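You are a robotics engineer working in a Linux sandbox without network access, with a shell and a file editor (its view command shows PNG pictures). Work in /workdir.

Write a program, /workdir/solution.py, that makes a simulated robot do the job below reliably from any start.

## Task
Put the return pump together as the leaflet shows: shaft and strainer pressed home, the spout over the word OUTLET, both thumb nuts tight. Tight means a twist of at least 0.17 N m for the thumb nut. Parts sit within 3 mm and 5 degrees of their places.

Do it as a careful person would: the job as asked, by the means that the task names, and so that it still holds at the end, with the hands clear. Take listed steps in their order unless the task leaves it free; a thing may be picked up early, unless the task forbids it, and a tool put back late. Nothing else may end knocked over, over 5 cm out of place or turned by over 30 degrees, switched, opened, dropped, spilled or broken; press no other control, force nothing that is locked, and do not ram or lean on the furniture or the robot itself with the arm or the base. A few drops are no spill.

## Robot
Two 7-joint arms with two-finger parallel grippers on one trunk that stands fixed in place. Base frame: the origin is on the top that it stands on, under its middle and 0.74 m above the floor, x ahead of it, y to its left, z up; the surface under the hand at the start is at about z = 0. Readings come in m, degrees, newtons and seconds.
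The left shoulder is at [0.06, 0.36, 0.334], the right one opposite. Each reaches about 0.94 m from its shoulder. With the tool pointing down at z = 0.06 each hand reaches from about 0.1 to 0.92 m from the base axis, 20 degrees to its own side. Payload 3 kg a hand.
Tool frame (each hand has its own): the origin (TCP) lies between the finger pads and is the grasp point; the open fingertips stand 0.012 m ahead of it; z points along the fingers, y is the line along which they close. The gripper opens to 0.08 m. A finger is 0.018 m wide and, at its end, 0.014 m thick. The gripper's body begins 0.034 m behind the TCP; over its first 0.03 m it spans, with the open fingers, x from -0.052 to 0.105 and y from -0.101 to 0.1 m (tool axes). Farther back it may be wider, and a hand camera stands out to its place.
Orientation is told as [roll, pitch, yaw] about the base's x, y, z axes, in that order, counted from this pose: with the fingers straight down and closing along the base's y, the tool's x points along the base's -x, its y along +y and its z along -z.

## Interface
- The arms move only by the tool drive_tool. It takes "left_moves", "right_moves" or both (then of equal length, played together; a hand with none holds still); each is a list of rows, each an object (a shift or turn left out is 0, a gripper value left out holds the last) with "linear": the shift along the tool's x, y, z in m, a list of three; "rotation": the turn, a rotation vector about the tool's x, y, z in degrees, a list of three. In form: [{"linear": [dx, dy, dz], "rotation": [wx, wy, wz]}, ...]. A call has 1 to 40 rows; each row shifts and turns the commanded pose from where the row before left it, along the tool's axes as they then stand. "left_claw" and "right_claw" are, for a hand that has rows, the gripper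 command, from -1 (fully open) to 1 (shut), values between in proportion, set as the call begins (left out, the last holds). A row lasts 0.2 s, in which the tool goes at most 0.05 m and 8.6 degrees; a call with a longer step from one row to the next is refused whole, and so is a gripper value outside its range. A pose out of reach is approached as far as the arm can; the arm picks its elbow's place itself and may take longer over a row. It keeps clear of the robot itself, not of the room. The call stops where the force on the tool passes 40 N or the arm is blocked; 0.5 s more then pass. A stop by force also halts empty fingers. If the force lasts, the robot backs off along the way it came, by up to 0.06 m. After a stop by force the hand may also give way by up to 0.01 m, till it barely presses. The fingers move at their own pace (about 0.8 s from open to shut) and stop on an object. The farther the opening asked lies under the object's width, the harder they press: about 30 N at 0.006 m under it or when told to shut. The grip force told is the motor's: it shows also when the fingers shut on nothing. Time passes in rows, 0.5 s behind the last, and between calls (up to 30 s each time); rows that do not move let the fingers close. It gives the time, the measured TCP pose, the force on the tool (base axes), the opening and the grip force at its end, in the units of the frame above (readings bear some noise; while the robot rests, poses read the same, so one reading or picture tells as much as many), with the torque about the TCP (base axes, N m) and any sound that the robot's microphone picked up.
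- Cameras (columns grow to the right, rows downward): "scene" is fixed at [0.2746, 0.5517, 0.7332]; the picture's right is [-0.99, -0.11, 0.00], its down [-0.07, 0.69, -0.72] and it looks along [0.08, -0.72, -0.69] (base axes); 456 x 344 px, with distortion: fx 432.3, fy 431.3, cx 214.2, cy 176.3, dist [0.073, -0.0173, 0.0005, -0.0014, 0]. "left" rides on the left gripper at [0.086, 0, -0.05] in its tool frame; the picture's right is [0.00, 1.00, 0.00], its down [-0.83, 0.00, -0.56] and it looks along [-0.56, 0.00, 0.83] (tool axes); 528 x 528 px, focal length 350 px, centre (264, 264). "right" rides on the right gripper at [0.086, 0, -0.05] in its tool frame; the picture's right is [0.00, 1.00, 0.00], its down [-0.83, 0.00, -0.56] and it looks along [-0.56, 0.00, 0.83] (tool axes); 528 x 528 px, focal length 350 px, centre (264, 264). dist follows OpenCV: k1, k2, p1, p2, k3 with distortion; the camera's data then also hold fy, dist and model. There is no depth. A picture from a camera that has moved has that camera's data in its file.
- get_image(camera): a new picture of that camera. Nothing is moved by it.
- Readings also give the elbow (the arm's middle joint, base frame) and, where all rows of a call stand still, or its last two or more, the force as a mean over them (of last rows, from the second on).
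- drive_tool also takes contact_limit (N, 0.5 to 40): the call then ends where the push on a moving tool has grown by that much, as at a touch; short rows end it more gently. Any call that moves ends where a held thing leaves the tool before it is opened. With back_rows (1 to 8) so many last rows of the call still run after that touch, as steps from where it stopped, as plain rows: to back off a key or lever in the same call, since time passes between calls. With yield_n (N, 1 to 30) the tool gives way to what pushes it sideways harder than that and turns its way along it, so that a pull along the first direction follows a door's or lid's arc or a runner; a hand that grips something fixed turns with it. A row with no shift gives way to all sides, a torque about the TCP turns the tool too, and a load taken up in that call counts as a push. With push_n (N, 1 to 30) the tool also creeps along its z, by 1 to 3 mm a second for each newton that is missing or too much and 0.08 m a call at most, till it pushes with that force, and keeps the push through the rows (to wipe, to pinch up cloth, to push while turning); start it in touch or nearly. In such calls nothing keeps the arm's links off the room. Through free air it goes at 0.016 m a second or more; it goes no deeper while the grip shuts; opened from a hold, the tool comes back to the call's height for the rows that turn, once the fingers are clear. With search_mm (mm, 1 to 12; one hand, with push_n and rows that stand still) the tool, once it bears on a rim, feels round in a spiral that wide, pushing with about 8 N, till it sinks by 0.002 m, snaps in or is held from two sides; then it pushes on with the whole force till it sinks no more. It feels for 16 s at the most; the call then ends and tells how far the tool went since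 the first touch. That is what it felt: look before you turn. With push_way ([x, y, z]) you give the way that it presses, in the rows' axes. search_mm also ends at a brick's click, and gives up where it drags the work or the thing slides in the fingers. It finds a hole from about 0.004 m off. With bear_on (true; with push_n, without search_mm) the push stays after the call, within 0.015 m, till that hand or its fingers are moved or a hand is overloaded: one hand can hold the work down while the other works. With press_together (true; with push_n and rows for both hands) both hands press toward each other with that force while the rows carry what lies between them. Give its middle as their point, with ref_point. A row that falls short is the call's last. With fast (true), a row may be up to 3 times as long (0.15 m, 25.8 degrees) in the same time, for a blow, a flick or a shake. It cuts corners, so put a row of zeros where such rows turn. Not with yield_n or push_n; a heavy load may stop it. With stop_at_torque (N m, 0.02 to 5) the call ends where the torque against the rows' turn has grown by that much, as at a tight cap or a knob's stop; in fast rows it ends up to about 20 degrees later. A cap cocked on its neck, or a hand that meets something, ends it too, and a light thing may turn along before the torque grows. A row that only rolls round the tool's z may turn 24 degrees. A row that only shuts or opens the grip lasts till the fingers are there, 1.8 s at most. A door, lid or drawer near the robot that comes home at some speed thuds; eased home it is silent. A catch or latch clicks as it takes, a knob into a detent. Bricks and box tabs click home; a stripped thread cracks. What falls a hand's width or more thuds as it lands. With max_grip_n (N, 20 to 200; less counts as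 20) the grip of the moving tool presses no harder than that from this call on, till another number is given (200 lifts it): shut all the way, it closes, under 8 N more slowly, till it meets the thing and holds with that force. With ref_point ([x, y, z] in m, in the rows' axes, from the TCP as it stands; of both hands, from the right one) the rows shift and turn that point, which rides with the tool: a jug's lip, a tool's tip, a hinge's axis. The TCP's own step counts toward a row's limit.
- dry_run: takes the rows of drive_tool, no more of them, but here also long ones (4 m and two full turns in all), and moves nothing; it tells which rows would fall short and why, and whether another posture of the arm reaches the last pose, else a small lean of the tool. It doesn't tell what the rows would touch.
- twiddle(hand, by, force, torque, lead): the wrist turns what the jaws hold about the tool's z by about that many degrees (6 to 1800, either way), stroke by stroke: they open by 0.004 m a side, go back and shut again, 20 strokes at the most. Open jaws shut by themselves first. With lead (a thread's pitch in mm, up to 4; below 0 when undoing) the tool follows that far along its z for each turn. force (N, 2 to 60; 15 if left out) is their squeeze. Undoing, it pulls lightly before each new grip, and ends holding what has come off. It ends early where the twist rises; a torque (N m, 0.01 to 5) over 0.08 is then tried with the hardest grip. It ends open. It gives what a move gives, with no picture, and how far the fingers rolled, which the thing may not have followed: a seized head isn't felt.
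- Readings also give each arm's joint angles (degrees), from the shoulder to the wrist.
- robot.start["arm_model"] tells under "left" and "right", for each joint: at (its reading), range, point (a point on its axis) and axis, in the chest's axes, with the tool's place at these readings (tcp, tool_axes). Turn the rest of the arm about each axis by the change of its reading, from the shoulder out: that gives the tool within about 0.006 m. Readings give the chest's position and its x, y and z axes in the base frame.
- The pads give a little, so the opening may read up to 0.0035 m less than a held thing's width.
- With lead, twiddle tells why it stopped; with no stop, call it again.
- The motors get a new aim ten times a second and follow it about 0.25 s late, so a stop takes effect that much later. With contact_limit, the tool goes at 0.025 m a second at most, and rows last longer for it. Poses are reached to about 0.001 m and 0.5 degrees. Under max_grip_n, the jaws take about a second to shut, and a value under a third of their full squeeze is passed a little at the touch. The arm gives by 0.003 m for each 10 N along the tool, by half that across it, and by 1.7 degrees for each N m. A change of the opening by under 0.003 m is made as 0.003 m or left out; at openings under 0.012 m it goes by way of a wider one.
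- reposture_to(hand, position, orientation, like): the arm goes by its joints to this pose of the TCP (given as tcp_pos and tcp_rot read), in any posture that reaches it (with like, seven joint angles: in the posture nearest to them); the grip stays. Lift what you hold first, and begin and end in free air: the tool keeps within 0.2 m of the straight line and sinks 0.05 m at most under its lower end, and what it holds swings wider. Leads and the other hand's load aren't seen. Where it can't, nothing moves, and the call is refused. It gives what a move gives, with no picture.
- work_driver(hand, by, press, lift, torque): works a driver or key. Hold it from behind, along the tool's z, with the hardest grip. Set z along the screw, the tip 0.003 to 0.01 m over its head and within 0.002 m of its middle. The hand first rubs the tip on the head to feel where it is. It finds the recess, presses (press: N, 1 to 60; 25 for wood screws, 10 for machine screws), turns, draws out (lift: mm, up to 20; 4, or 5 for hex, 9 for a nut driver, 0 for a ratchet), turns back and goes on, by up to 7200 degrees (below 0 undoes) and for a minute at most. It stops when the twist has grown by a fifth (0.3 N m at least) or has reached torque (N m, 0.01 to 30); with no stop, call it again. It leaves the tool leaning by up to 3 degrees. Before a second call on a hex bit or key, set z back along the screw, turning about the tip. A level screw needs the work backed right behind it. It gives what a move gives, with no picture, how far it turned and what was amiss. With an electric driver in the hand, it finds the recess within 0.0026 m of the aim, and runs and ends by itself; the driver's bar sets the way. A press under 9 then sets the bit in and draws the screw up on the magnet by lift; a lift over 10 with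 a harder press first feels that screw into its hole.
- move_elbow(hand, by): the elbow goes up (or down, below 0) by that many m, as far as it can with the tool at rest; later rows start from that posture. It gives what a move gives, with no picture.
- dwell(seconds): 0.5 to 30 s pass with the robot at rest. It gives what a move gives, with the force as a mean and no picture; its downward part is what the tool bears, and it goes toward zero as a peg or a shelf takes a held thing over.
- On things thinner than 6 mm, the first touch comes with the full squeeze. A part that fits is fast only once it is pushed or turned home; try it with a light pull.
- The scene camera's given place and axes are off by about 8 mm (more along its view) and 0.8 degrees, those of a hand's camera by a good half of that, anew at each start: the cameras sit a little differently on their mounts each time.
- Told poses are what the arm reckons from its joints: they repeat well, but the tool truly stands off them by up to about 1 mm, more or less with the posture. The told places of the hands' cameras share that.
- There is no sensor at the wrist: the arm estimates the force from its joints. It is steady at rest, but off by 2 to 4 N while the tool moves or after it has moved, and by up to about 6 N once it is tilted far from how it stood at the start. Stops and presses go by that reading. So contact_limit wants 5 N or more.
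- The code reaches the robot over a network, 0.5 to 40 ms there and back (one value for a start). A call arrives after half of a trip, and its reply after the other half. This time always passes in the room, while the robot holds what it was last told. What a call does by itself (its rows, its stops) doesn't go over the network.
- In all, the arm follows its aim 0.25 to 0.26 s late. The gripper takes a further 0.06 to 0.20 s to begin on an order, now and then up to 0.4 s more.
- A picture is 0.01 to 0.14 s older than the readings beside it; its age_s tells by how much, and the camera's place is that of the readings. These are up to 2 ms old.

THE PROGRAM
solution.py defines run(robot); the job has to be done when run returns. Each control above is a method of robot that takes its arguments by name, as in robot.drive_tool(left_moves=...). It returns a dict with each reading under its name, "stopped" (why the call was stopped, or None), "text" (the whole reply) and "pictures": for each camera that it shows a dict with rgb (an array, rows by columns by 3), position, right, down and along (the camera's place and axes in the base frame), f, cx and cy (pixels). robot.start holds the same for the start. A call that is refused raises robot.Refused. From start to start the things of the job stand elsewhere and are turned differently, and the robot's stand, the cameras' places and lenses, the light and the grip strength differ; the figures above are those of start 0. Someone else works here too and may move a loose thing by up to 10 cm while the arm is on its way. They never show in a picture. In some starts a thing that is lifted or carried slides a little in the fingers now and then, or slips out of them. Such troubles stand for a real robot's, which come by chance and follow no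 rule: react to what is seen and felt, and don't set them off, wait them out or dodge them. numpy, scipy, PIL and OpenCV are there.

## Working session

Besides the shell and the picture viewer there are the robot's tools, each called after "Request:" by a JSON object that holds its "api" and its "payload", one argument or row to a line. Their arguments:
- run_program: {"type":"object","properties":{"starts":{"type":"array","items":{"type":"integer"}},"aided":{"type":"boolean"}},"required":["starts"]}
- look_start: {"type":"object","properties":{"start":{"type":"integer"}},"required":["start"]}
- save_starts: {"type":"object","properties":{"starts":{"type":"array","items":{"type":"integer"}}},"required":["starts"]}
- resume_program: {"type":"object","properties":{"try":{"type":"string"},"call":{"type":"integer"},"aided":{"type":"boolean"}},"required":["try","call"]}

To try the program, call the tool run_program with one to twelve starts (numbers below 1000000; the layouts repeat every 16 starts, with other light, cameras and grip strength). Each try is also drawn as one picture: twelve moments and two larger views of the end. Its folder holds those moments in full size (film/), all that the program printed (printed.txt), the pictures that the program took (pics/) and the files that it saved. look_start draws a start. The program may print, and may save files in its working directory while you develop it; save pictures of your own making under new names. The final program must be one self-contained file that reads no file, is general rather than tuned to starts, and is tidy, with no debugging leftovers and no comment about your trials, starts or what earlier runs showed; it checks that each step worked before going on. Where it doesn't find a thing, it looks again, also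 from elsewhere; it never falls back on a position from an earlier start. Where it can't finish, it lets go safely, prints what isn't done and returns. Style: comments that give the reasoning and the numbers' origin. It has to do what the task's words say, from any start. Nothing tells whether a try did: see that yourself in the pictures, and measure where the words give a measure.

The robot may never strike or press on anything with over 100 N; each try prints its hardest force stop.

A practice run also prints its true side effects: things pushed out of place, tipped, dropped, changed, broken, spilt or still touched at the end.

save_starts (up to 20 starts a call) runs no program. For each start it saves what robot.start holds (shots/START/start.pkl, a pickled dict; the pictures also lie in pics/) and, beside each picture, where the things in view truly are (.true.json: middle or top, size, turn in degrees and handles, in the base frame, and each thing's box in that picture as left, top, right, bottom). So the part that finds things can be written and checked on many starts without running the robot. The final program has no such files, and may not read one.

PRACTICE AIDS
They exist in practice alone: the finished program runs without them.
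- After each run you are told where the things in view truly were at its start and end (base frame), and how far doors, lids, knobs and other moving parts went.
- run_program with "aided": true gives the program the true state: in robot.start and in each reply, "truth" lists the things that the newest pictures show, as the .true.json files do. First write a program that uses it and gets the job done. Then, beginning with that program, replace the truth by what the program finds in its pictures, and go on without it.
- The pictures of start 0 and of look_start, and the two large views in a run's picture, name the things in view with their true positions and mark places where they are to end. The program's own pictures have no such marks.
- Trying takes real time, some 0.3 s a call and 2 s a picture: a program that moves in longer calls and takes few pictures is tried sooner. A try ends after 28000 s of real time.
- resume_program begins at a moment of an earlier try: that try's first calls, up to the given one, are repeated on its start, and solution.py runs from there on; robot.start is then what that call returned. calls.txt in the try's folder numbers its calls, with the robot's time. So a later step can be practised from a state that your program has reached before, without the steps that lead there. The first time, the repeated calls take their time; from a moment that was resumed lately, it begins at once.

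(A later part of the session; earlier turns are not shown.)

View /workdir/pics/m.png

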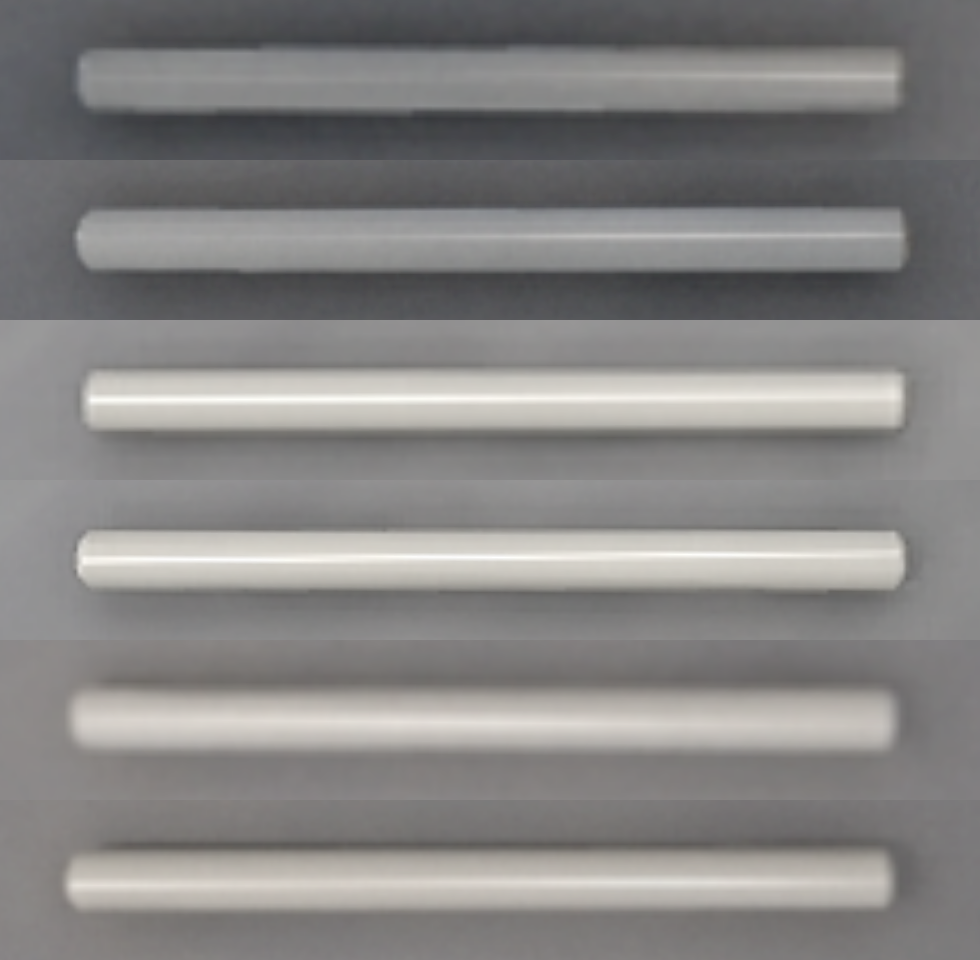

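```bash
cd /workdir && wc -l src/*.py && cat src/a_geom.py src/b_arm.py src/c_move.py
```

```text
   111 src/a_geom.py
   134 src/b_arm.py
   300 src/c_move.py
   161 src/d_shapes.py
   243 src/e_view.py
   179 src/f_parts.py
   199 src/g_plan.py
   362 src/h_look.py
   143 src/i_carry.py
   245 src/j_fit.py
   106 src/k_screw.py
    44 src/z_run.py
  2227 total
import collections
import copy
import itertools
import re

import cv2
import numpy as np
from scipy.spatial.transform import Rotation

HANDS = ("left", "right")
EX, EY, EZ = np.eye(3)
MM = 0.001


class Trouble(Exception):
    """A step did not work; the text says what was seen or felt."""


# ------------------------------------------------------------------ geometry
# Poses are 4 x 4 matrices in the base frame, lengths in m, angles in degrees.

POINTING_DOWN = np.diag([-1.0, 1.0, -1.0])  # the tool's axes at [0, 0, 0]


def unit(v):
    return v / np.maximum(np.linalg.norm(v, axis=-1, keepdims=True), 1e-12)


def length(v):
    return np.linalg.norm(v, axis=-1)


def turn(axis, degrees):
    """Rotation matrices about one axis, for one angle or an array of them."""
    angle = np.radians(np.asarray(degrees, float))[..., None, None]
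    cross = np.cross(np.eye(3), axis)
    return np.eye(3) + np.sin(angle) * cross + (1 - np.cos(angle)) * (cross @ cross)


def pose(position=(0, 0, 0), axes=np.eye(3)):
    matrix = np.eye(4)
    matrix[:3, :3], matrix[:3, 3] = axes, position
    return matrix


def shifted(matrix, by):
    return pose(matrix[:3, 3] + by, matrix[:3, :3])


def apply(matrix, points):
    return np.asarray(points) @ matrix[:3, :3].T + matrix[:3, 3]


def inverse(matrix):
    return pose(-matrix[:3, :3].T @ matrix[:3, 3], matrix[:3, :3].T)


def rotvec(axes):
    return Rotation.from_matrix(axes).as_rotvec(degrees=True)


def from_rotvec(vector):
    return Rotation.from_rotvec(vector, degrees=True).as_matrix()


def angle_between(a, b):
    return np.degrees(np.arctan2(length(np.cross(a, b)), np.dot(a, b)))


def heading(v):
    return np.degrees(np.arctan2(v[1], v[0]))


def wrapped(degrees):
    return (degrees + 180) % 360 - 180


def apart(a, b):
    """The distance and the angle between two poses."""
    return length(a[:3, 3] - b[:3, 3]), length(rotvec(a[:3, :3].T @ b[:3, :3]))


def between(a, b, share):
    """The pose that lies this share of the way from a to b."""
    axes = a[:3, :3] @ from_rotvec(share * rotvec(a[:3, :3].T @ b[:3, :3]))
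    return pose(a[:3, 3] + share * (b[:3, 3] - a[:3, 3]), axes)


class Convex:
    """An obstacle bounded by planes. Near its edges the distance comes out too small, which is safe."""

    def __init__(self, frame, normals, offsets, top=0.0):
        self.top = top
        self.normals = np.asarray(normals, float) @ frame[:3, :3].T
        self.offsets = np.asarray(offsets, float) + self.normals @ frame[:3, 3]

    @classmethod
    def around(cls, frame, points, more_normals=()):
        """The hull of some points, bounded in 26 directions."""
        normals = [n for n in itertools.product((-1, 0, 1), repeat=3) if any(n)]
        normals = unit(np.array(normals + list(more_normals), float))
        return cls(frame, normals, (np.asarray(points) @ normals.T).max(0), apply(frame, points)[:, 2].max())

    @classmethod
    def box(cls, frame, low, high):
        return cls.around(frame, list(itertools.product(*zip(low, high))))

    def distance(self, points):
        return (points @ self.normals.T - self.offsets).max(-1)


# ------------------------------------------------------------------ the arms
# Link lengths, read from the joint points in robot.start["arm_model"].
UPPER_ARM, FOREARM, ELBOW_OFFSET, WRIST_OFFSET, WRIST_TO_TCP = 0.316, 0.384, 0.0825, 0.088, 0.207

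# Balls that cover an arm: (link, centre in that link's frame, radius), sized from pictures of it.
# Link 0 is the foot, with its origin at the shoulder; link 7 is the tool.
BALLS = [(0, (0, 0, -0.30), 0.085), (0, (-0.07, 0, -0.31), 0.095), (0, (0, 0, -0.23), 0.07),
         (0, (0, 0, -0.16), 0.065), (0, (0, 0, -0.09), 0.07),
         (1, (0, -0.062, 0), 0.068), (1, (0, 0.062, 0), 0.068),
         (2, (0, 0, 0.09), 0.068), (2, (0, 0, 0.16), 0.062), (2, (0, 0, 0.23), 0.062),
         (3, (0, -0.05, 0), 0.062), (3, (0, 0.05, 0), 0.062),
         (5, (0, 0, -0.30), 0.062), (5, (0, 0, -0.23), 0.06), (5, (0, 0.02, -0.16), 0.055),
         (5, (0, 0.065, -0.11), 0.04), (5, (0, 0.075, -0.06), 0.042), (5, (0, 0.07, 0), 0.055),
         (6, (0, 0, 0), 0.055), (6, (-0.088, 0, -0.03), 0.055), (6, (-0.088, 0, 0.02), 0.052),
         (7, (0, 0, -0.135), 0.05), (7, (-0.04, 0.045, -0.12), 0.033), (7, (-0.04, -0.045, -0.12), 0.033),
         (7, (0, -0.07, -0.068), 0.04), (7, (0, -0.025, -0.068), 0.042),
         (7, (0, 0.025, -0.068), 0.042), (7, (0, 0.07, -0.068), 0.04),
         (7, (-0.036, 0, -0.058), 0.03), (7, (0.052, 0, -0.075), 0.018), (7, (0.092, 0, -0.056), 0.026),
         (7, (0, -0.035, -0.012), 0.026), (7, (0, 0.035, -0.012), 0.026)]
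BALL_LINK = np.array([ball[0] for ball in BALLS])
BALL_CENTRE = np.array([ball[1] for ball in BALLS], float)
BALL_RADIUS = np.array([ball[2] for ball in BALLS])
BALL_IS_HAND = (BALL_LINK == 7) & (BALL_CENTRE[:, 2] > -0.1)


def box_skin(low, high, spacing):
    """Points on the faces of a box."""
    ticks = [np.linspace(a, b, int(np.ceil((b - a) / spacing)) + 1) for a, b in zip(low, high)]
    points = np.array(list(itertools.product(*ticks)))
    return points[(np.isclose(points, low) | np.isclose(points, high)).any(1)]


# The gripper's body, the lump on its back and its camera, in the tool's frame.
HAND_BOXES = [box_skin((-0.022, -0.102, -0.1), (0.022, 0.102, -0.034), 0.018),
              box_skin((-0.052, -0.02, -0.1), (0.03, 0.02, -0.036), 0.018),
              box_skin((0.072, -0.016, -0.075), (0.108, 0.016, -0.036), 0.018)]
HAND_SKIN = np.vstack(HAND_BOXES)
# A finger is 18 mm wide, 14 mm thick at its tip and 26 mm at its root.
FINGER = np.vstack([box_skin((-0.009, 0, -0.012), (0.009, 0.014, 0.012), 0.004),
                    box_skin((-0.011, 0.002, -0.034), (0.011, 0.026, -0.022), 0.012)])


def finger_skin(opening):
    """Points on both fingers."""
    finger = FINGER + EY * opening / 2
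    return np.vstack([finger, finger * (1, -1, 1)])


class Arm:
    """Forward and inverse kinematics of one arm, in the joint angles that the robot tells."""

    def __init__(self, hand, start):
        model = start["arm_model"][hand]
        self.shoulder = np.array(model["point"][0]) + start["chest position"]
        self.low, self.high = np.array(model["range"]).T
        mirror = np.sign(model["axis"][0][2])  # the left arm counts its roll joints the other way
        self.sign = np.array([mirror, 1, mirror, 1, mirror, 1, mirror])

    def frames(self, joints):
        """Axes and origins of links 0 to 7, for rows of joint angles."""
        q = np.atleast_2d(joints) * self.sign
        axes = [np.broadcast_to(np.eye(3), (len(q), 3, 3))]
        for k in range(7):
            axes.append(axes[-1] @ turn(EY if k % 2 else EZ, q[:, k]))
        shoulder = np.broadcast_to(self.shoulder, (len(q), 3))
        elbow = shoulder + axes[3] @ (ELBOW_OFFSET, 0, UPPER_ARM)
        wrist = elbow + axes[4] @ (-ELBOW_OFFSET, 0, FOREARM)
        tcp = wrist + axes[6] @ (-WRIST_OFFSET, 0, WRIST_TO_TCP)
        return np.stack(axes, 1), np.stack([shoulder] * 3 + [elbow] * 2 + [wrist] * 2 + [tcp], 1)

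    def tool(self, joints):
        axes, origins = self.frames(joints)
        return pose(origins[0, 7], axes[0, 7])

    def balls(self, joints):
        axes, origins = self.frames(joints)
        return origins[:, BALL_LINK] + np.einsum("nbij,bj->nbi", axes[:, BALL_LINK], BALL_CENTRE)

    def slack(self, joints):
        """How far each posture is from its nearest joint stop."""
        return np.minimum(joints - self.low, self.high - joints).min(-1)

    def postures(self, tool, step=4.0):
        """Postures that reach a pose: with the last joint fixed, the others follow in closed form."""
        q7 = np.arange(self.low[6], self.high[6], step) * self.sign[6]
        axes6 = tool[:3, :3] @ turn(EZ, -q7)
        to_shoulder = self.shoulder - (tool[:3, 3] - axes6 @ (-WRIST_OFFSET, 0, WRIST_TO_TCP))
        upper, fore = np.hypot(UPPER_ARM, ELBOW_OFFSET), np.hypot(FOREARM, ELBOW_OFFSET)
        straight = np.arctan2(ELBOW_OFFSET, UPPER_ARM) + np.arctan2(ELBOW_OFFSET, FOREARM)
        found = []
        with np.errstate(invalid="ignore"):
            # The distance from wrist to shoulder sets the elbow's bend.
            cosine = (length(to_shoulder) ** 2 - upper ** 2 - fore ** 2) / (2 * upper * fore)
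            q4 = np.degrees(straight + np.arccos(cosine))
            v4 = -turn(EY, -q4) @ (ELBOW_OFFSET, 0, UPPER_ARM) - (-ELBOW_OFFSET, 0, FOREARM)
            v6 = np.einsum("nji,nj->ni", axes6, to_shoulder)
            # That same line, seen from links 4 and 6, sets the two joints between them.
            spread = np.arccos(v4[:, 2] / np.hypot(v6[:, 0], v6[:, 2]))
            for wrist_side in (1, -1):
                q6 = np.degrees(np.arctan2(-v6[:, 0], v6[:, 2]) + wrist_side * spread)
                v5 = np.einsum("nij,nj->ni", turn(EY, q6), v6)
                q5 = np.degrees(np.arctan2(0, v4[:, 0]) - np.arctan2(v5[:, 1], v5[:, 0]))
                axes3 = axes6 @ turn(EY, -q6) @ turn(EZ, -q5) @ turn(EY, -q4)
                for side in (1, -1):
                    q1 = np.degrees(np.arctan2(side * axes3[:, 1, 2], side * axes3[:, 0, 2]))
                    q2 = side * np.degrees(np.arccos(np.clip(axes3[:, 2, 2], -1, 1)))
                    q3 = np.degrees(np.arctan2(side * axes3[:, 2, 1], -side * axes3[:, 2, 0]))
                    found.append(np.c_[q1, q2, q3, q4, q5, q6, q7])
        joints = np.vstack(found) * self.sign
        joints = joints[np.isfinite(joints).all(1)]
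        joints = self.low + (joints - self.low) % 360
        return joints[self.slack(joints) > 0]

    def jacobian(self, joints):
        axes, origins = self.frames(joints)
        about = np.stack([axes[:, k + 1, :, 1 if k % 2 else 2] for k in range(7)], 1) * self.sign[:, None]
        through = origins[:, [0, 0, 0, 4, 5, 5, 7]]
        return np.concatenate([np.cross(about, origins[:, 7:] - through), about], 2).transpose(0, 2, 1)

    def nearby(self, joints, tool):
        """The postures next to the given ones that reach a pose; NaN where there is none."""
        joints = np.atleast_2d(joints).astype(float)
        for _ in range(6):
            axes, origins = self.frames(joints)
            twist = np.radians(rotvec(tool[:3, :3] @ axes[:, 7].transpose(0, 2, 1)))
            miss = np.c_[tool[:3, 3] - origins[:, 7], twist]
            jacobian = self.jacobian(joints)
            square = jacobian @ jacobian.transpose(0, 2, 1) + 1e-5 * np.eye(6)
            step = jacobian.transpose(0, 2, 1) @ np.linalg.solve(square, miss[..., None])
            joints = joints + np.clip(np.degrees(step[..., 0]), -20, 20)
        joints[length(miss) > 0.002] = np.nan
        return joints


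# ------------------------------------------------------------------ moving without knocking things
OPEN = 0.08  # the gripper's full opening
STILL = {"linear": [0, 0, 0], "rotation": [0, 0, 0]}
NO_LOAD = np.zeros((0, 3))
# The trunk as the hand cameras show it: a round foot, a bracket and a pole that leans back by 7 degrees.
TRUNK = [Convex.around(pose(), [turn(EZ, yaw) @ (radius, 0, z) for yaw in range(0, 360, 45)
                                for radius, z in ((0.049, 0), (0.049, 0.055), (0.04, 0.09))]),
         Convex.box(pose(), (-0.135, -0.026, 0.088), (0.072, 0.026, 0.108)),
         Convex.box(pose((-0.012, 0, 0.1), turn(EY, -7)), (-0.022, -0.022, 0), (0.022, 0.022, 1.0))]
# The robot keeps a hand out of a cone round each arm's foot, as dry runs towards it tell.
FEET = [Convex.around(pose((0.06, side * 0.36, 0)),
                      [turn(EZ, yaw) @ (radius, 0, z) for yaw in range(0, 360, 15) for radius, z in ((0.1, 0), (0.086, 0.14))],
                      [turn(EZ, yaw) @ (1, 0, 0.1) for yaw in range(0, 360, 15)]) for side in (1, -1)]
# A wall stands behind the bench, beyond the leaflet.
WALL = Convex(pose(), [-EX], [-0.78])
# Folded out to its own side, an arm leaves the whole work area to the other one.
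PARKED = np.array([-95.0, -15, 0, 125, 0, 70, 0])
# A posture in the middle of the work area, with all joints far from their stops.
READY = np.array([35.0, 10, 0, 125, 0, 45, -45])
# Loose parts stand up to 92 mm tall and may have been moved, so free travel stays above them.
TRAVEL_FLOOR = 0.095
TRAVEL_MARGIN = 0.025
# The robot keeps its own distance from itself: a little in straight moves, more when it changes posture.
OWN_MARGIN, REPOSTURE_MARGIN = 0.01, 0.022
# Pairs of balls of one arm that can meet.
_near, _far = np.meshgrid(np.arange(len(BALLS)), np.arange(len(BALLS)), indexing="ij")
_can_meet = (((BALL_LINK[_near] <= 2) & (BALL_LINK[_far] >= 5) & (BALL_CENTRE[_far, 2] > -0.2))
             | (np.isin(BALL_LINK[_near], (3, 5)) & (BALL_CENTRE[_near, 2] < -0.1) & BALL_IS_HAND[_far]))
SELF_PAIRS = _near[_can_meet], _far[_can_meet]


def other(hand):
    return HANDS[1 - HANDS.index(hand)]


def shortfall(value, wanted):
    """0 from the wanted value on, rising to 1 where nothing is left."""
    return np.clip(1 - value / wanted, 0, None) ** 2


class Mover:
    """Both arms, the obstacles known so far, and the robot's latest readings."""

    def __init__(self, robot):
        self.robot = robot
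        self.now = dict(robot.start)
        self.arms = {hand: Arm(hand, robot.start) for hand in HANDS}
        self.obstacles = {}  # name: Convex pieces
        self.load = dict.fromkeys(HANDS, NO_LOAD)  # points of a held part, tool frame
        self.aim = dict.fromkeys(HANDS)  # the commanded pose of each tool, where it is known
        self.sounds = []
        self.random = np.random.default_rng(0)

    def call(self, control, **arguments):
        try:
            reply = getattr(self.robot, control)(**arguments)
        except self.robot.Refused as refusal:
            raise Trouble(f"{control} was refused: {refusal}") from refusal
        self.now = {**{name: value for name, value in self.now.items() if "mean" not in name}, **reply}
        self.sounds += re.findall(r"snap|click|pop|crack|thud", str(reply.get("heard", "")))
        return reply

    def tool(self, hand):
        axes = Rotation.from_euler("xyz", self.now[hand + "_tcp_rot"], degrees=True).as_matrix()
        return pose(self.now[hand + "_tcp_pos"], axes @ POINTING_DOWN)

    def joints(self, hand):
        return np.array(self.now[hand + "_joint angles"], float)

    def gap(self, hand):
        return self.now[hand + "_finger_gap"]

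    def force(self, hand):
        """The mean force on the tool at rest, which is steady; a move that ends with resting rows tells it too."""
        if hand + "_mean force" not in self.now:
            self.drive(hand, [STILL] * 3)
        return np.array(self.now[hand + "_mean force"], float)

    # -- clearances

    def pieces(self, skip=()):
        return [piece for name, pieces in self.obstacles.items() if name not in skip for piece in pieces] + [WALL]

    def hand_room(self, tool, opening, skip=()):
        """Clearance of the gripper's body, and of its fingers, which may come close to the table."""
        rooms = []
        for skin, lift in ((HAND_SKIN, 0.0), (finger_skin(opening), 0.01)):
            points = apply(tool, skin)
            rooms += [points[:, 2].min() + lift] + [p.distance(points).min() for p in self.pieces(skip)]
            rooms += [p.distance(points).min() - 4 * MM for p in TRUNK]
            rooms += [p.distance(points).min() + lift for p in FEET]
        return min(rooms)

    def arm_room(self, hand, joints, travelling=True, neighbour=None, own_margin=REPOSTURE_MARGIN):
        """Clearance of each posture; at work the gripper itself is left to hand_room."""
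        arm = self.arms[hand]
        balls = arm.balls(joints)
        near, far = SELF_PAIRS
        room = (length(balls[:, near] - balls[:, far]) - BALL_RADIUS[near] - BALL_RADIUS[far]).min(1)
        moving = BALL_LINK > 0
        centres, radii, is_hand = balls[:, moving], BALL_RADIUS[moving], BALL_IS_HAND[moving]
        if len(self.load[hand]):
            axes, origins = arm.frames(joints)
            held = origins[:, 7:] + self.load[hand] @ axes[:, 7].transpose(0, 2, 1)
            fixed = BALL_LINK <= 2
            room = np.minimum(room, (length(held[:, :, None] - balls[:, None, fixed])
                                     - BALL_RADIUS[fixed]).min((1, 2)))
            centres = np.concatenate([centres, held], 1)
            radii, is_hand = np.r_[radii, np.zeros(held.shape[1])], np.r_[is_hand, np.ones(held.shape[1], bool)]
        others = self.arms[other(hand)].balls(self.joints(other(hand)) if neighbour is None else neighbour)[0]
        room = np.minimum(room, (length(centres[:, :, None] - others) - radii[:, None] - BALL_RADIUS).min((1, 2)))
        if not travelling:
            centres, radii = centres[:, ~is_hand], radii[~is_hand]
        for piece in TRUNK:
            room = np.minimum(room, (piece.distance(centres) - radii).min(1))
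        room = room - own_margin
        floor = TRAVEL_FLOOR - TRAVEL_MARGIN if travelling else 0.0
        room = np.minimum(room, (centres[..., 2] - floor - radii).min(1))
        for piece in self.pieces():
            room = np.minimum(room, (piece.distance(centres) - radii).min(1))
        return room

    def best_posture(self, hand, tools, start=None):
        """Cost and posture at the first of some poses that the arm is to pass in straight lines."""
        arm, neighbour = self.arms[hand], self.parked(other(hand), tools[-1][:3, 3])
        joints = arm.postures(tools[-1], step=6.0)
        joints = joints[arm.slack(joints) > 3]
        cost = np.zeros(len(joints))
        for k, tool in enumerate(tools[::-1]):
            if k and len(joints):
                joints = arm.nearby(joints, tool)
                reached = np.nan_to_num(arm.slack(joints), nan=-1) > 3
                joints, cost = joints[reached], cost[reached]
            if not len(joints):
                return np.inf, None
            room = self.arm_room(hand, joints, k == len(tools) - 1, neighbour, OWN_MARGIN)
            # Near a singular posture the arm follows straight lines badly and misjudges forces.
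            agility = np.linalg.svd(arm.jacobian(joints) * np.array([1, 1, 1, 0.3, 0.3, 0.3])[:, None])[1][:, -1]
            here = 6 * shortfall(room, 0.04) + 4 * shortfall(arm.slack(joints), 22) + 6 * shortfall(agility, 0.07)
            joints, cost = joints[room > 0.004], np.maximum(cost, here)[room > 0.004]
        if not len(joints):
            return np.inf, None
        # Prefer the elbow up, as the robot itself does, and a short way there.
        start = self.joints(hand) if start is None else start
        cost = cost + (joints[:, 2] / 90) ** 2 + (joints[:, 1] / 120) ** 2 + np.abs(joints - start).max(1) / 300
        return cost.min(), joints[cost.argmin()]

    # -- travel in joint space

    def path(self, hand, goal):
        """Joint waypoints with clear straight ways between them: a low detour, else two growing trees."""
        arm, start = self.arms[hand], self.joints(hand)
        ends = np.array([start, goal])
        end_room = self.arm_room(hand, ends)

        def clear(a, b):
            way = np.linspace(a, b, int(np.abs(b - a).max() / 2) + 2)
            # The margin builds up gradually from an end that is itself close to something.
            from_ends = np.abs(way[:, None] - ends).max(2)
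            wanted = np.minimum(TRAVEL_MARGIN, (end_room - 0.003 + from_ends * 0.0006).min(1))
            return (self.arm_room(hand, way) >= wanted).all()

        if clear(start, goal):
            return [goal]
        detours = start + self.random.uniform(0.1, 0.9, (400, 1)) * (goal - start)
        detours += self.random.normal(size=(400, 7)) * np.linspace(3, 30, 400)[:, None]
        detours = detours[(arm.slack(detours) > 5) & (self.arm_room(hand, detours) > TRAVEL_MARGIN)]
        effort = length(detours[:, None] - ends).sum(1) + 300 * arm.frames(detours)[1][:, 7, 2]
        for detour in detours[effort.argsort()[:80]]:
            if clear(start, detour) and clear(detour, goal):
                return [detour, goal]
        trees = [[[start]], [[goal]]]  # each branch lists the waypoints from its root
        for attempt in range(900):
            grown, facing = trees[attempt % 2], trees[1 - attempt % 2]
            aim = self.random.normal(ends[attempt % 2] * 0.5 + ends.mean(0) * 0.5, 25 + attempt / 10)
            aim = np.clip(aim, arm.low + 8, arm.high - 8)
            branch = min(grown, key=lambda b: length(b[-1] - aim))
            point = branch[-1] + (aim - branch[-1]) * min(1, self.random.uniform(15, 70) / length(aim - branch[-1]))
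            if not clear(branch[-1], point):
                continue
            grown.append(branch + [point])
            partner = min(facing, key=lambda b: length(b[-1] - point))
            if clear(point, partner[-1]):
                way = grown[-1] + partner[::-1]
                way = way[::-1] if attempt % 2 else way
                short, k = [], 0
                while k < len(way) - 1:
                    k = next(j for j in range(len(way) - 1, k, -1) if j == k + 1 or clear(way[k], way[j]))
                    short.append(way[k])
                return short
        raise Trouble(f"no clear way for the {hand} arm")

    def travel(self, hand, goal):
        """Go to a posture, in legs so short that the robot takes each by the direct way that was checked."""
        for corner in self.path(hand, goal):
            start = self.joints(hand)
            if np.abs(corner - start).max() > 1:
                for joints in np.linspace(start, corner, int(np.abs(corner - start).max() / 50) + 2)[1:]:
                    self.leg(hand, joints)

    def leg(self, hand, joints, halve=2):
        """Rows carry a part gently, but only reposture_to also sets the elbow; each stands in for the other."""
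        arm = self.arms[hand]
        tools = [arm.tool(q) for q in np.linspace(self.joints(hand), joints, 5)[1:]]
        if len(self.load[hand]) and self.in_reach(hand, *tools):
            self.glide(hand, *tools, step=0.02)
            if np.abs(self.joints(hand) - joints).max() < 12:
                return
        angles = Rotation.from_matrix(tools[-1][:3, :3] @ POINTING_DOWN).as_euler("xyz", degrees=True)
        try:
            reply = self.call("reposture_to", hand=hand, position=tools[-1][:3, 3].tolist(),
                              orientation=angles.tolist(), like=joints.tolist())
        except Trouble:
            if halve and np.abs(self.joints(hand) - joints).max() > 15:
                self.leg(hand, (self.joints(hand) + joints) / 2, halve - 1)
                return self.leg(hand, joints, halve - 1)
            reply = self.glide(hand, tools[-1])
        self.aim[hand] = None if reply["stopped"] else tools[-1]
        if reply["stopped"] or np.abs(self.joints(hand) - joints).max() > 35:
            raise Trouble(f"the {hand} arm did not arrive: {reply['stopped']}")

    def parked(self, hand, point):
        """The posture in which this arm is least in the way of work at a point: turned right away from it."""
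        here, way = self.joints(hand), (point - self.arms[hand].shoulder)[:2] * (1, self.arms[hand].sign[0])
        folded = here[0] < -75 and np.abs(here - PARKED)[1:].max() < 20
        if len(self.load[hand]) or (folded and length(way) > 0.33):
            return here  # with a part in its hand, too, it stays where it is
        return PARKED if length(way) > 0.33 else np.r_[np.clip(heading(way) - 180, -150, -80), PARKED[1:]]

    def make_way(self, hand, point):
        """Park the other arm, so that this one can work at a point."""
        goal = self.parked(other(hand), point)
        if np.abs(self.joints(other(hand)) - goal).max() > 20:
            self.travel(other(hand), goal)

    def go(self, hand, way):
        """Bring a hand to the first of some poses, in a posture from which it can pass through the others."""
        self.make_way(hand, way[-1][:3, 3])
        joints = self.best_posture(hand, way)[1]
        if joints is None:
            raise Trouble(f"the {hand} arm has no posture for that")
        self.travel(hand, joints)

    # -- straight moves

    def commanded(self, hand):
        """Rows count from the commanded pose, which friction and contact keep a little off the true one."""
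        return self.tool(hand) if self.aim[hand] is None else self.aim[hand]

    def rows(self, hand, targets, step):
        """The robot rounds each row to 0.1 mm, so what one row loses by that is made up in the next."""
        rows, start = [], self.commanded(hand)
        here = start
        for target in targets:
            distance, angle = apart(start, target)
            count = int(max(distance / step, angle / 8) - 0.01) + 1
            for k in range(1, count + 1):
                move = inverse(here) @ between(start, target, k / count)
                rows.append({"linear": move[:3, 3].round(4).tolist(), "rotation": rotvec(move[:3, :3]).round(1).tolist()})
                here = here @ pose(rows[-1]["linear"], from_rotvec(rows[-1]["rotation"]))
            start = target
        return rows

    def drive(self, hand, rows, opening=None, **options):
        if opening is not None:
            options[hand + "_claw"] = float(np.clip(1 - 2 * opening / OPEN, -1, 1))
        reply = self.call("drive_tool", **{hand + "_moves": rows}, **options)
        if reply["stopped"] or "push_n" in options or "out of reach" in reply["text"]:
            self.aim[hand] = None
        elif self.aim[hand] is not None:
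            for row in rows:
                self.aim[hand] = self.aim[hand] @ pose(row["linear"], from_rotvec(row["rotation"]))
        return reply

    def line(self, hand, *targets, step=0.025, rest=0, **options):
        """Go through some poses in straight lines, unless something stops the hand."""
        self.aim[hand] = self.commanded(hand)
        rows = self.rows(hand, targets, step) + [STILL] * rest
        for first in range(0, len(rows), 40):
            reply = self.drive(hand, rows[first:first + 40], **options)
            if self.aim[hand] is None:
                break
        return reply

    def glide(self, hand, *targets, **options):
        """A straight move that is to meet nothing."""
        reply = self.line(hand, *targets, **options)
        if reply["stopped"] or length((self.tool(hand) - targets[-1])[:3, 3]) > 6 * MM:
            self.aim[hand] = None
            raise Trouble(f"the {hand} hand did not arrive: {reply['stopped'] or 'out of reach'}")
        return reply

    def in_reach(self, hand, *targets):
        rows = self.rows(hand, targets, 0.04)
        return len(rows) <= 40 and "fall short" not in self.call("dry_run", **{hand + "_moves": rows})["text"]

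    def fingers(self, hand, opening, **options):
        return self.drive(hand, [STILL], opening, **options)
```

```bash
cd /workdir && cat src/f_parts.py
```

```text
# ------------------------------------------------------------------ the things of the job
# Sizes are in mm, measured in close pictures from several sides. A part's z axis points up once it
# is fitted, and its origin is the middle of its lower end. The word OUTLET is on the body's -y side.
DECK, COLLAR_TOP, STUD_TOP, STUD_X = 83.5, 90.0, 101.5, 46.0
BODY = Shape(Block(WOOD, (175.5, 123.2), 0, 10.4), Block(BLACK, (107.2, 77.1), 10.4, DECK),
             Block(BLACK, (114.4, 77.1), 10.4, 80.3), Block(BLACK, (107.2, 82.5), 10.4, 80.3),
             Cylinder(BLACK, 47.1, 80, COLLAR_TOP),
             *[Cylinder(WHITE, 5.9, 80, STUD_TOP, (side * STUD_X, 0, 0)) for side in (1, -1)],
             marks=[(47.1, (0, 0, COLLAR_TOP)), (41.2, (0, 0, COLLAR_TOP)), (27, (0, 0, DECK))])
# The board that the shaft stands on, in a socket, and the ring lies on, across two rails.
HOLDER = Shape(Block(WOOD, (169.4, 79.4), 0, 9.9), Cylinder(WOOD, 20, 9, 28.5, (-57.7, 0, 0)),
               *[Block(WOOD, (75, 5), 9, 18.9, (35, side * 15, 0)) for side in (1, -1)])
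SHAFT_ON_HOLDER, RING_ON_HOLDER = pose((-0.0577, 0, 0.0099)), pose((0.035, 0, 0.0189))
# The leaflet is an A3 sheet that leans back on a prop; its front is on the -y side.
LEAFLET = Shape(Block(PAPER, (420, 1), 0, 298, (0, -96, 0), turn(EX, -27.5)))
LEAFLET_CORNERS = np.array([(x, y, z) for x in (-0.21, 0.21) for y, z in ((-0.097, 0), (0.045, 0.267), (0.1, 0))])

SHAFT = Shape(Cylinder(WHITE, 6, 0, 82))
SHAFT_END = Shape(Cylinder(WHITE, 6, 81.5, 82))  # lit from above, a standing shaft is bright only here
IMPELLER = Shape(Cylinder(BLACK, 25.2, 0, 43.6), Cylinder(WHITE, 37.6, 43.6, 46), Cylinder(WHITE, 38, 60.6, 62),
                 Cylinder(WHITE, 12.5, 46, 65), marks=[(22, (0, 0, 62)), (6.7, (0, 0, 65))],
                 ends=[Cylinder(SHADED, 34, 46, 60.6)])
RING = Shape(Torus(ORANGE, 52.2, 4.25, 2.1))
COVER = Shape(Cylinder(BLUE, 57.5, 0, 22), Cylinder(BLUE, 55, 20, 23.3), Cylinder(BLUE, 28.8, 20, 40),
              Cylinder(BLUE, 26.6, 20, 41.7), Block(BLUE, (113.5, 19.7), 0.2, 4.7),
              Cylinder(BLUE, 18, 20, 60.8, (0, 0, 10.8), turn(EX, 90)),
              marks=[(7.3, (STUD_X, 0, 4.7)), (7.3, (-STUD_X, 0, 4.7)), (21.7, (0, 0, 41.7))])
NUT = Shape(Cylinder(WHITE, 13.8, 0, 25), Cylinder(WHITE, 24.85, 24, 34.75), Cylinder(WHITE, 21.8, 25, 36.25),
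            marks=[(21.8, (0, 0, 36.25))],
            ends=[Cylinder(SHADED, 13.8, -0.05, 0), Cylinder(BLACK, 7.1, -0.1, 0),
                  Cylinder(SHADED, 24.85, 23.95, 24), Cylinder(SHADED, 21.8, 36.25, 36.3)])
STRAINER = Shape(Cylinder(BLACK, 35.5, 0, 43.4))


def hull(shape, where):
    return [Convex.around(where @ solid.frame, solid.corners) for solid in shape.solids]


class Thing:
    """Something to be found on the bench.

    patch: the tone that gives it away, where on its axis that is, and how thick and long it looks (mm).
    rests: the ways it can rest, each as its axis's angle from the vertical and the level under it (mm).
    """

    def __init__(self, name, shape, patch, rests=((0, 0),), is_round=False):
        self.name, self.shape, self.rests, self.is_round = name, shape, rests, is_round
        self.tone, (self.patch_at, self.thickness, self.extent) = patch[0], np.array(patch[1:]) * MM
        self.where = self.last_seen = None

    @property
    def middle(self):
        return apply(self.where, self.shape.middle)

    @property
    def corners(self):
        return apply(self.where, self.shape.corners)

    def resting(self, xy, yaw, lean=0, level=0):
        """Its pose with the patch over a point and its axis leaning towards a yaw."""
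        axes = turn(EZ, yaw) @ turn(EY, lean)
        return pose(np.r_[xy - axes[:2, 2] * self.patch_at, level * MM - (self.shape.corners @ axes[2]).min()], axes)


class Part(Thing):
    """A part of the pump.

    grip: how far up its axis the fingers take it, and how wide it is there (mm).
    levels: the height of its lower end where it first meets the pump, is plainly in, is let go, and ends (mm).
    """

    def __init__(self, name, shape, patch, rests, grip, levels, x=0.0):
        super().__init__(name, shape, patch, rests, is_round=shape is not COVER)
        self.grip_at, self.width = np.array(grip) * MM
        self.meets, self.entered, self.released, self.seated = np.array(levels) * MM
        self.x, self.hull = x * MM, Convex.around(pose(), shape.corners)
        self.skin = np.vstack([apply(solid.frame, solid.corners * (1, 1, 0) + EZ * z)
                               for solid in shape.on_its_side.solids
                               for z in np.linspace(solid.corners[0, 2], solid.corners[-1, 2], 15)])
        self.snaps = shape in (SHAFT, STRAINER)
        self.placed = self.has_fallen = False

    def seat(self, level):
        """Its pose in the body's frame, with its lower end at a level."""
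        return pose((self.x, 0, level))

    def spun(self, where):
        """The poses that are as good as this one: a round part may be turned about its axis."""
        return [where @ pose(axes=turn(EZ, spin)) for spin in range(0, 360 if self.is_round else 1, 30)]

    def seats(self, body):
        """The poses in which it may be let go."""
        return self.spun(body @ self.seat(self.released))


def pump_parts():
    """The parts in the leaflet's order. A nut lies level on its head's rim, or sags onto its shank."""
    nut = NUT, (WHITE, 24, 26, 30), ((90, 0), (77, 0), (180, 0), (0, 0)), (30, 25), (102.8, 101.0, 99, 92.9)
    return [Part("shaft", SHAFT, (WHITE, 41, 6, 82), ((90, 0), (90, 10), (0, 0)), (78, 6), (43.5, 39, 29.5, 29.5)),
            Part("impeller", IMPELLER, (WHITE, 58, 38, 38), ((0, 0), (82, 0)), (62, 38), (111.5, 108.5, 42.8, 42.3)),
            Part("seal ring", RING, (ORANGE, 2, 5, 57), ((0, 19), (0, 0)), (2.1, 4.5), (113, 113, 113, 83.9)),
            Part("cover", COVER, (BLUE, 20, 58, 58), ((0, 0),), (38, 28.8), (STUD_TOP, 91, 88, 88)),
            Part("first thumb nut", *nut, x=-STUD_X), Part("second thumb nut", *nut, x=STUD_X),
            Part("strainer", STRAINER, (BLACK, 21.7, 36, 40), ((90, 0), (0, 0)), (32, 35.5), (129.7, 125, 116, 116))]


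def end_for_end(shape, where):
    """The pose of a plain cylinder that looks the same, with its ends exchanged."""
    return where @ pose(2 * shape.middle, turn(EX, 180))


def slots_last(where, views):
    """The strainer's pose with the smooth sleeve at its origin and the slotted half beyond."""
    poses, stripes = (where, end_for_end(STRAINER, where)), np.zeros(2)
    for view, (k, candidate) in itertools.product(views, enumerate(poses)):
        eye = apply(inverse(candidate), view.eye[:3, 3]) - STRAINER.middle
        arc = turn(EZ, heading(eye) + np.arange(-40, 41, 5)) @ EX * STRAINER.solids[0].radius
        pixels = view.project(apply(candidate, arc[:, None] + np.arange(32, 39)[:, None] * EZ * MM))
        if view.sample(view.free(), pixels).min() > 0:
            shade = view.sample(view.log, pixels).mean((1, 2))
            stripes[k] += np.abs(np.diff(shade, 2)).mean() * length(eye[:2]) / length(eye) ** 3
    return poses[stripes.argmax()]


def level_axes(where):
    """Upright axes whose x points the way that a pose leans."""
    return turn(EZ, heading(where[:3, 2] if abs(where[2, 2]) < 0.9 else where[:3, 0]))


def clearest(views, masks, point, count):
    """The nearest of the views that show a point, and their masks."""
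    shown = [(view, mask) for view, mask in zip(views, masks) if view.sample(mask, view.project(point[None])) > 0]
    shown.sort(key=lambda pair: length(pair[0].eye[:3, 3] - point))
    return [view for view, _ in shown[:count]], [mask for _, mask in shown[:count]]


def rated_fit(shape, where, views, spread, blockers=(), axes=np.eye(3)):
    """Fit a shape from a good guess; gives its pose and how plainly it shows there, up to 1."""
    reach = np.clip(max(spread[:3]) / max(view.pixel_size(where[:3, 3]) for view in views), 4, 12)
    where, support = fit(shape, where, views, spread, blockers, (reach, reach * 0.7, 4, 3, 2), axes)
    masks = [view.free(blockers, length(where[:3, 3] - view.eye[:3, 3])) for view in views]
    contrast, shown = match(shape, where, views, masks, np.zeros((1, 3)))
    return where, np.sqrt(max(contrast[0], 0) * support * min(1, shown[0] / 0.6))


def settle(thing, shape, where, views, blockers, slack=4 * MM):
    """The same for a thing at rest, which keeps its height and can only turn in some ways."""
    lying = abs(where[2, 2]) < 0.9
    spread = [slack, slack, 0.5 * MM, 0, 3 * (lying and len(views) > 1), 8 if lying or not thing.is_round else 0]
    return rated_fit(shape, where, views, spread, blockers, level_axes(where))


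def search(thing, views, low, high, blockers, by_tone=True, rests=None):
    """The poses within a rectangle at which a thing shows in some views, the plainest first."""
    shape, tone = (thing.shape, thing.tone) if by_tone else (thing.shape.by_edges(), NO_TONE)
    masks = [view.free(blockers) for view in views]
    found, places = [], {}
    for lean, level in rests or thing.rests:
        sample = thing.resting(np.zeros(2), 0, lean, level)
        height = round(apply(sample, EZ * thing.patch_at)[2], 2)
        if height not in places:
            places[height] = spots(views, masks, low, high, tone, height, thing.thickness, thing.extent)
        for xy in places[height][:6]:
            point = np.r_[xy, height]
            near, _ = clearest(views, masks, point, 3)
            if not near:
                continue
            # Guesses are tried on pixels so large that the thing only just shows.
            pixel = max(1.4 * MM, min(thing.thickness / 4, thing.extent / 22))
            small = [view.coarse(int(np.clip(pixel / view.pixel_size(point) + 0.3, 1, 8))) for view in near]
            radius = length(apply(sample, shape.corners)[:, :2]).max()
            turns = 1 if thing.is_round and lean % 180 == 0 else int(2 * np.pi * radius / (4 * pixel))
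            guesses = [thing.resting(xy, yaw, lean, level) for yaw in np.arange(turns) * 360 / turns]
            small_masks = [view.free(blockers, length(point - view.eye[:3, 3])) for view in small]
            where = best_match(shape, guesses, small, small_masks, thing.extent / (4 if by_tone else 2.5), 1.2 * pixel)
            found.append(settle(thing, shape, where, near, blockers, 3 * pixel))
    return sorted(found, key=lambda pair: -pair[1])
```

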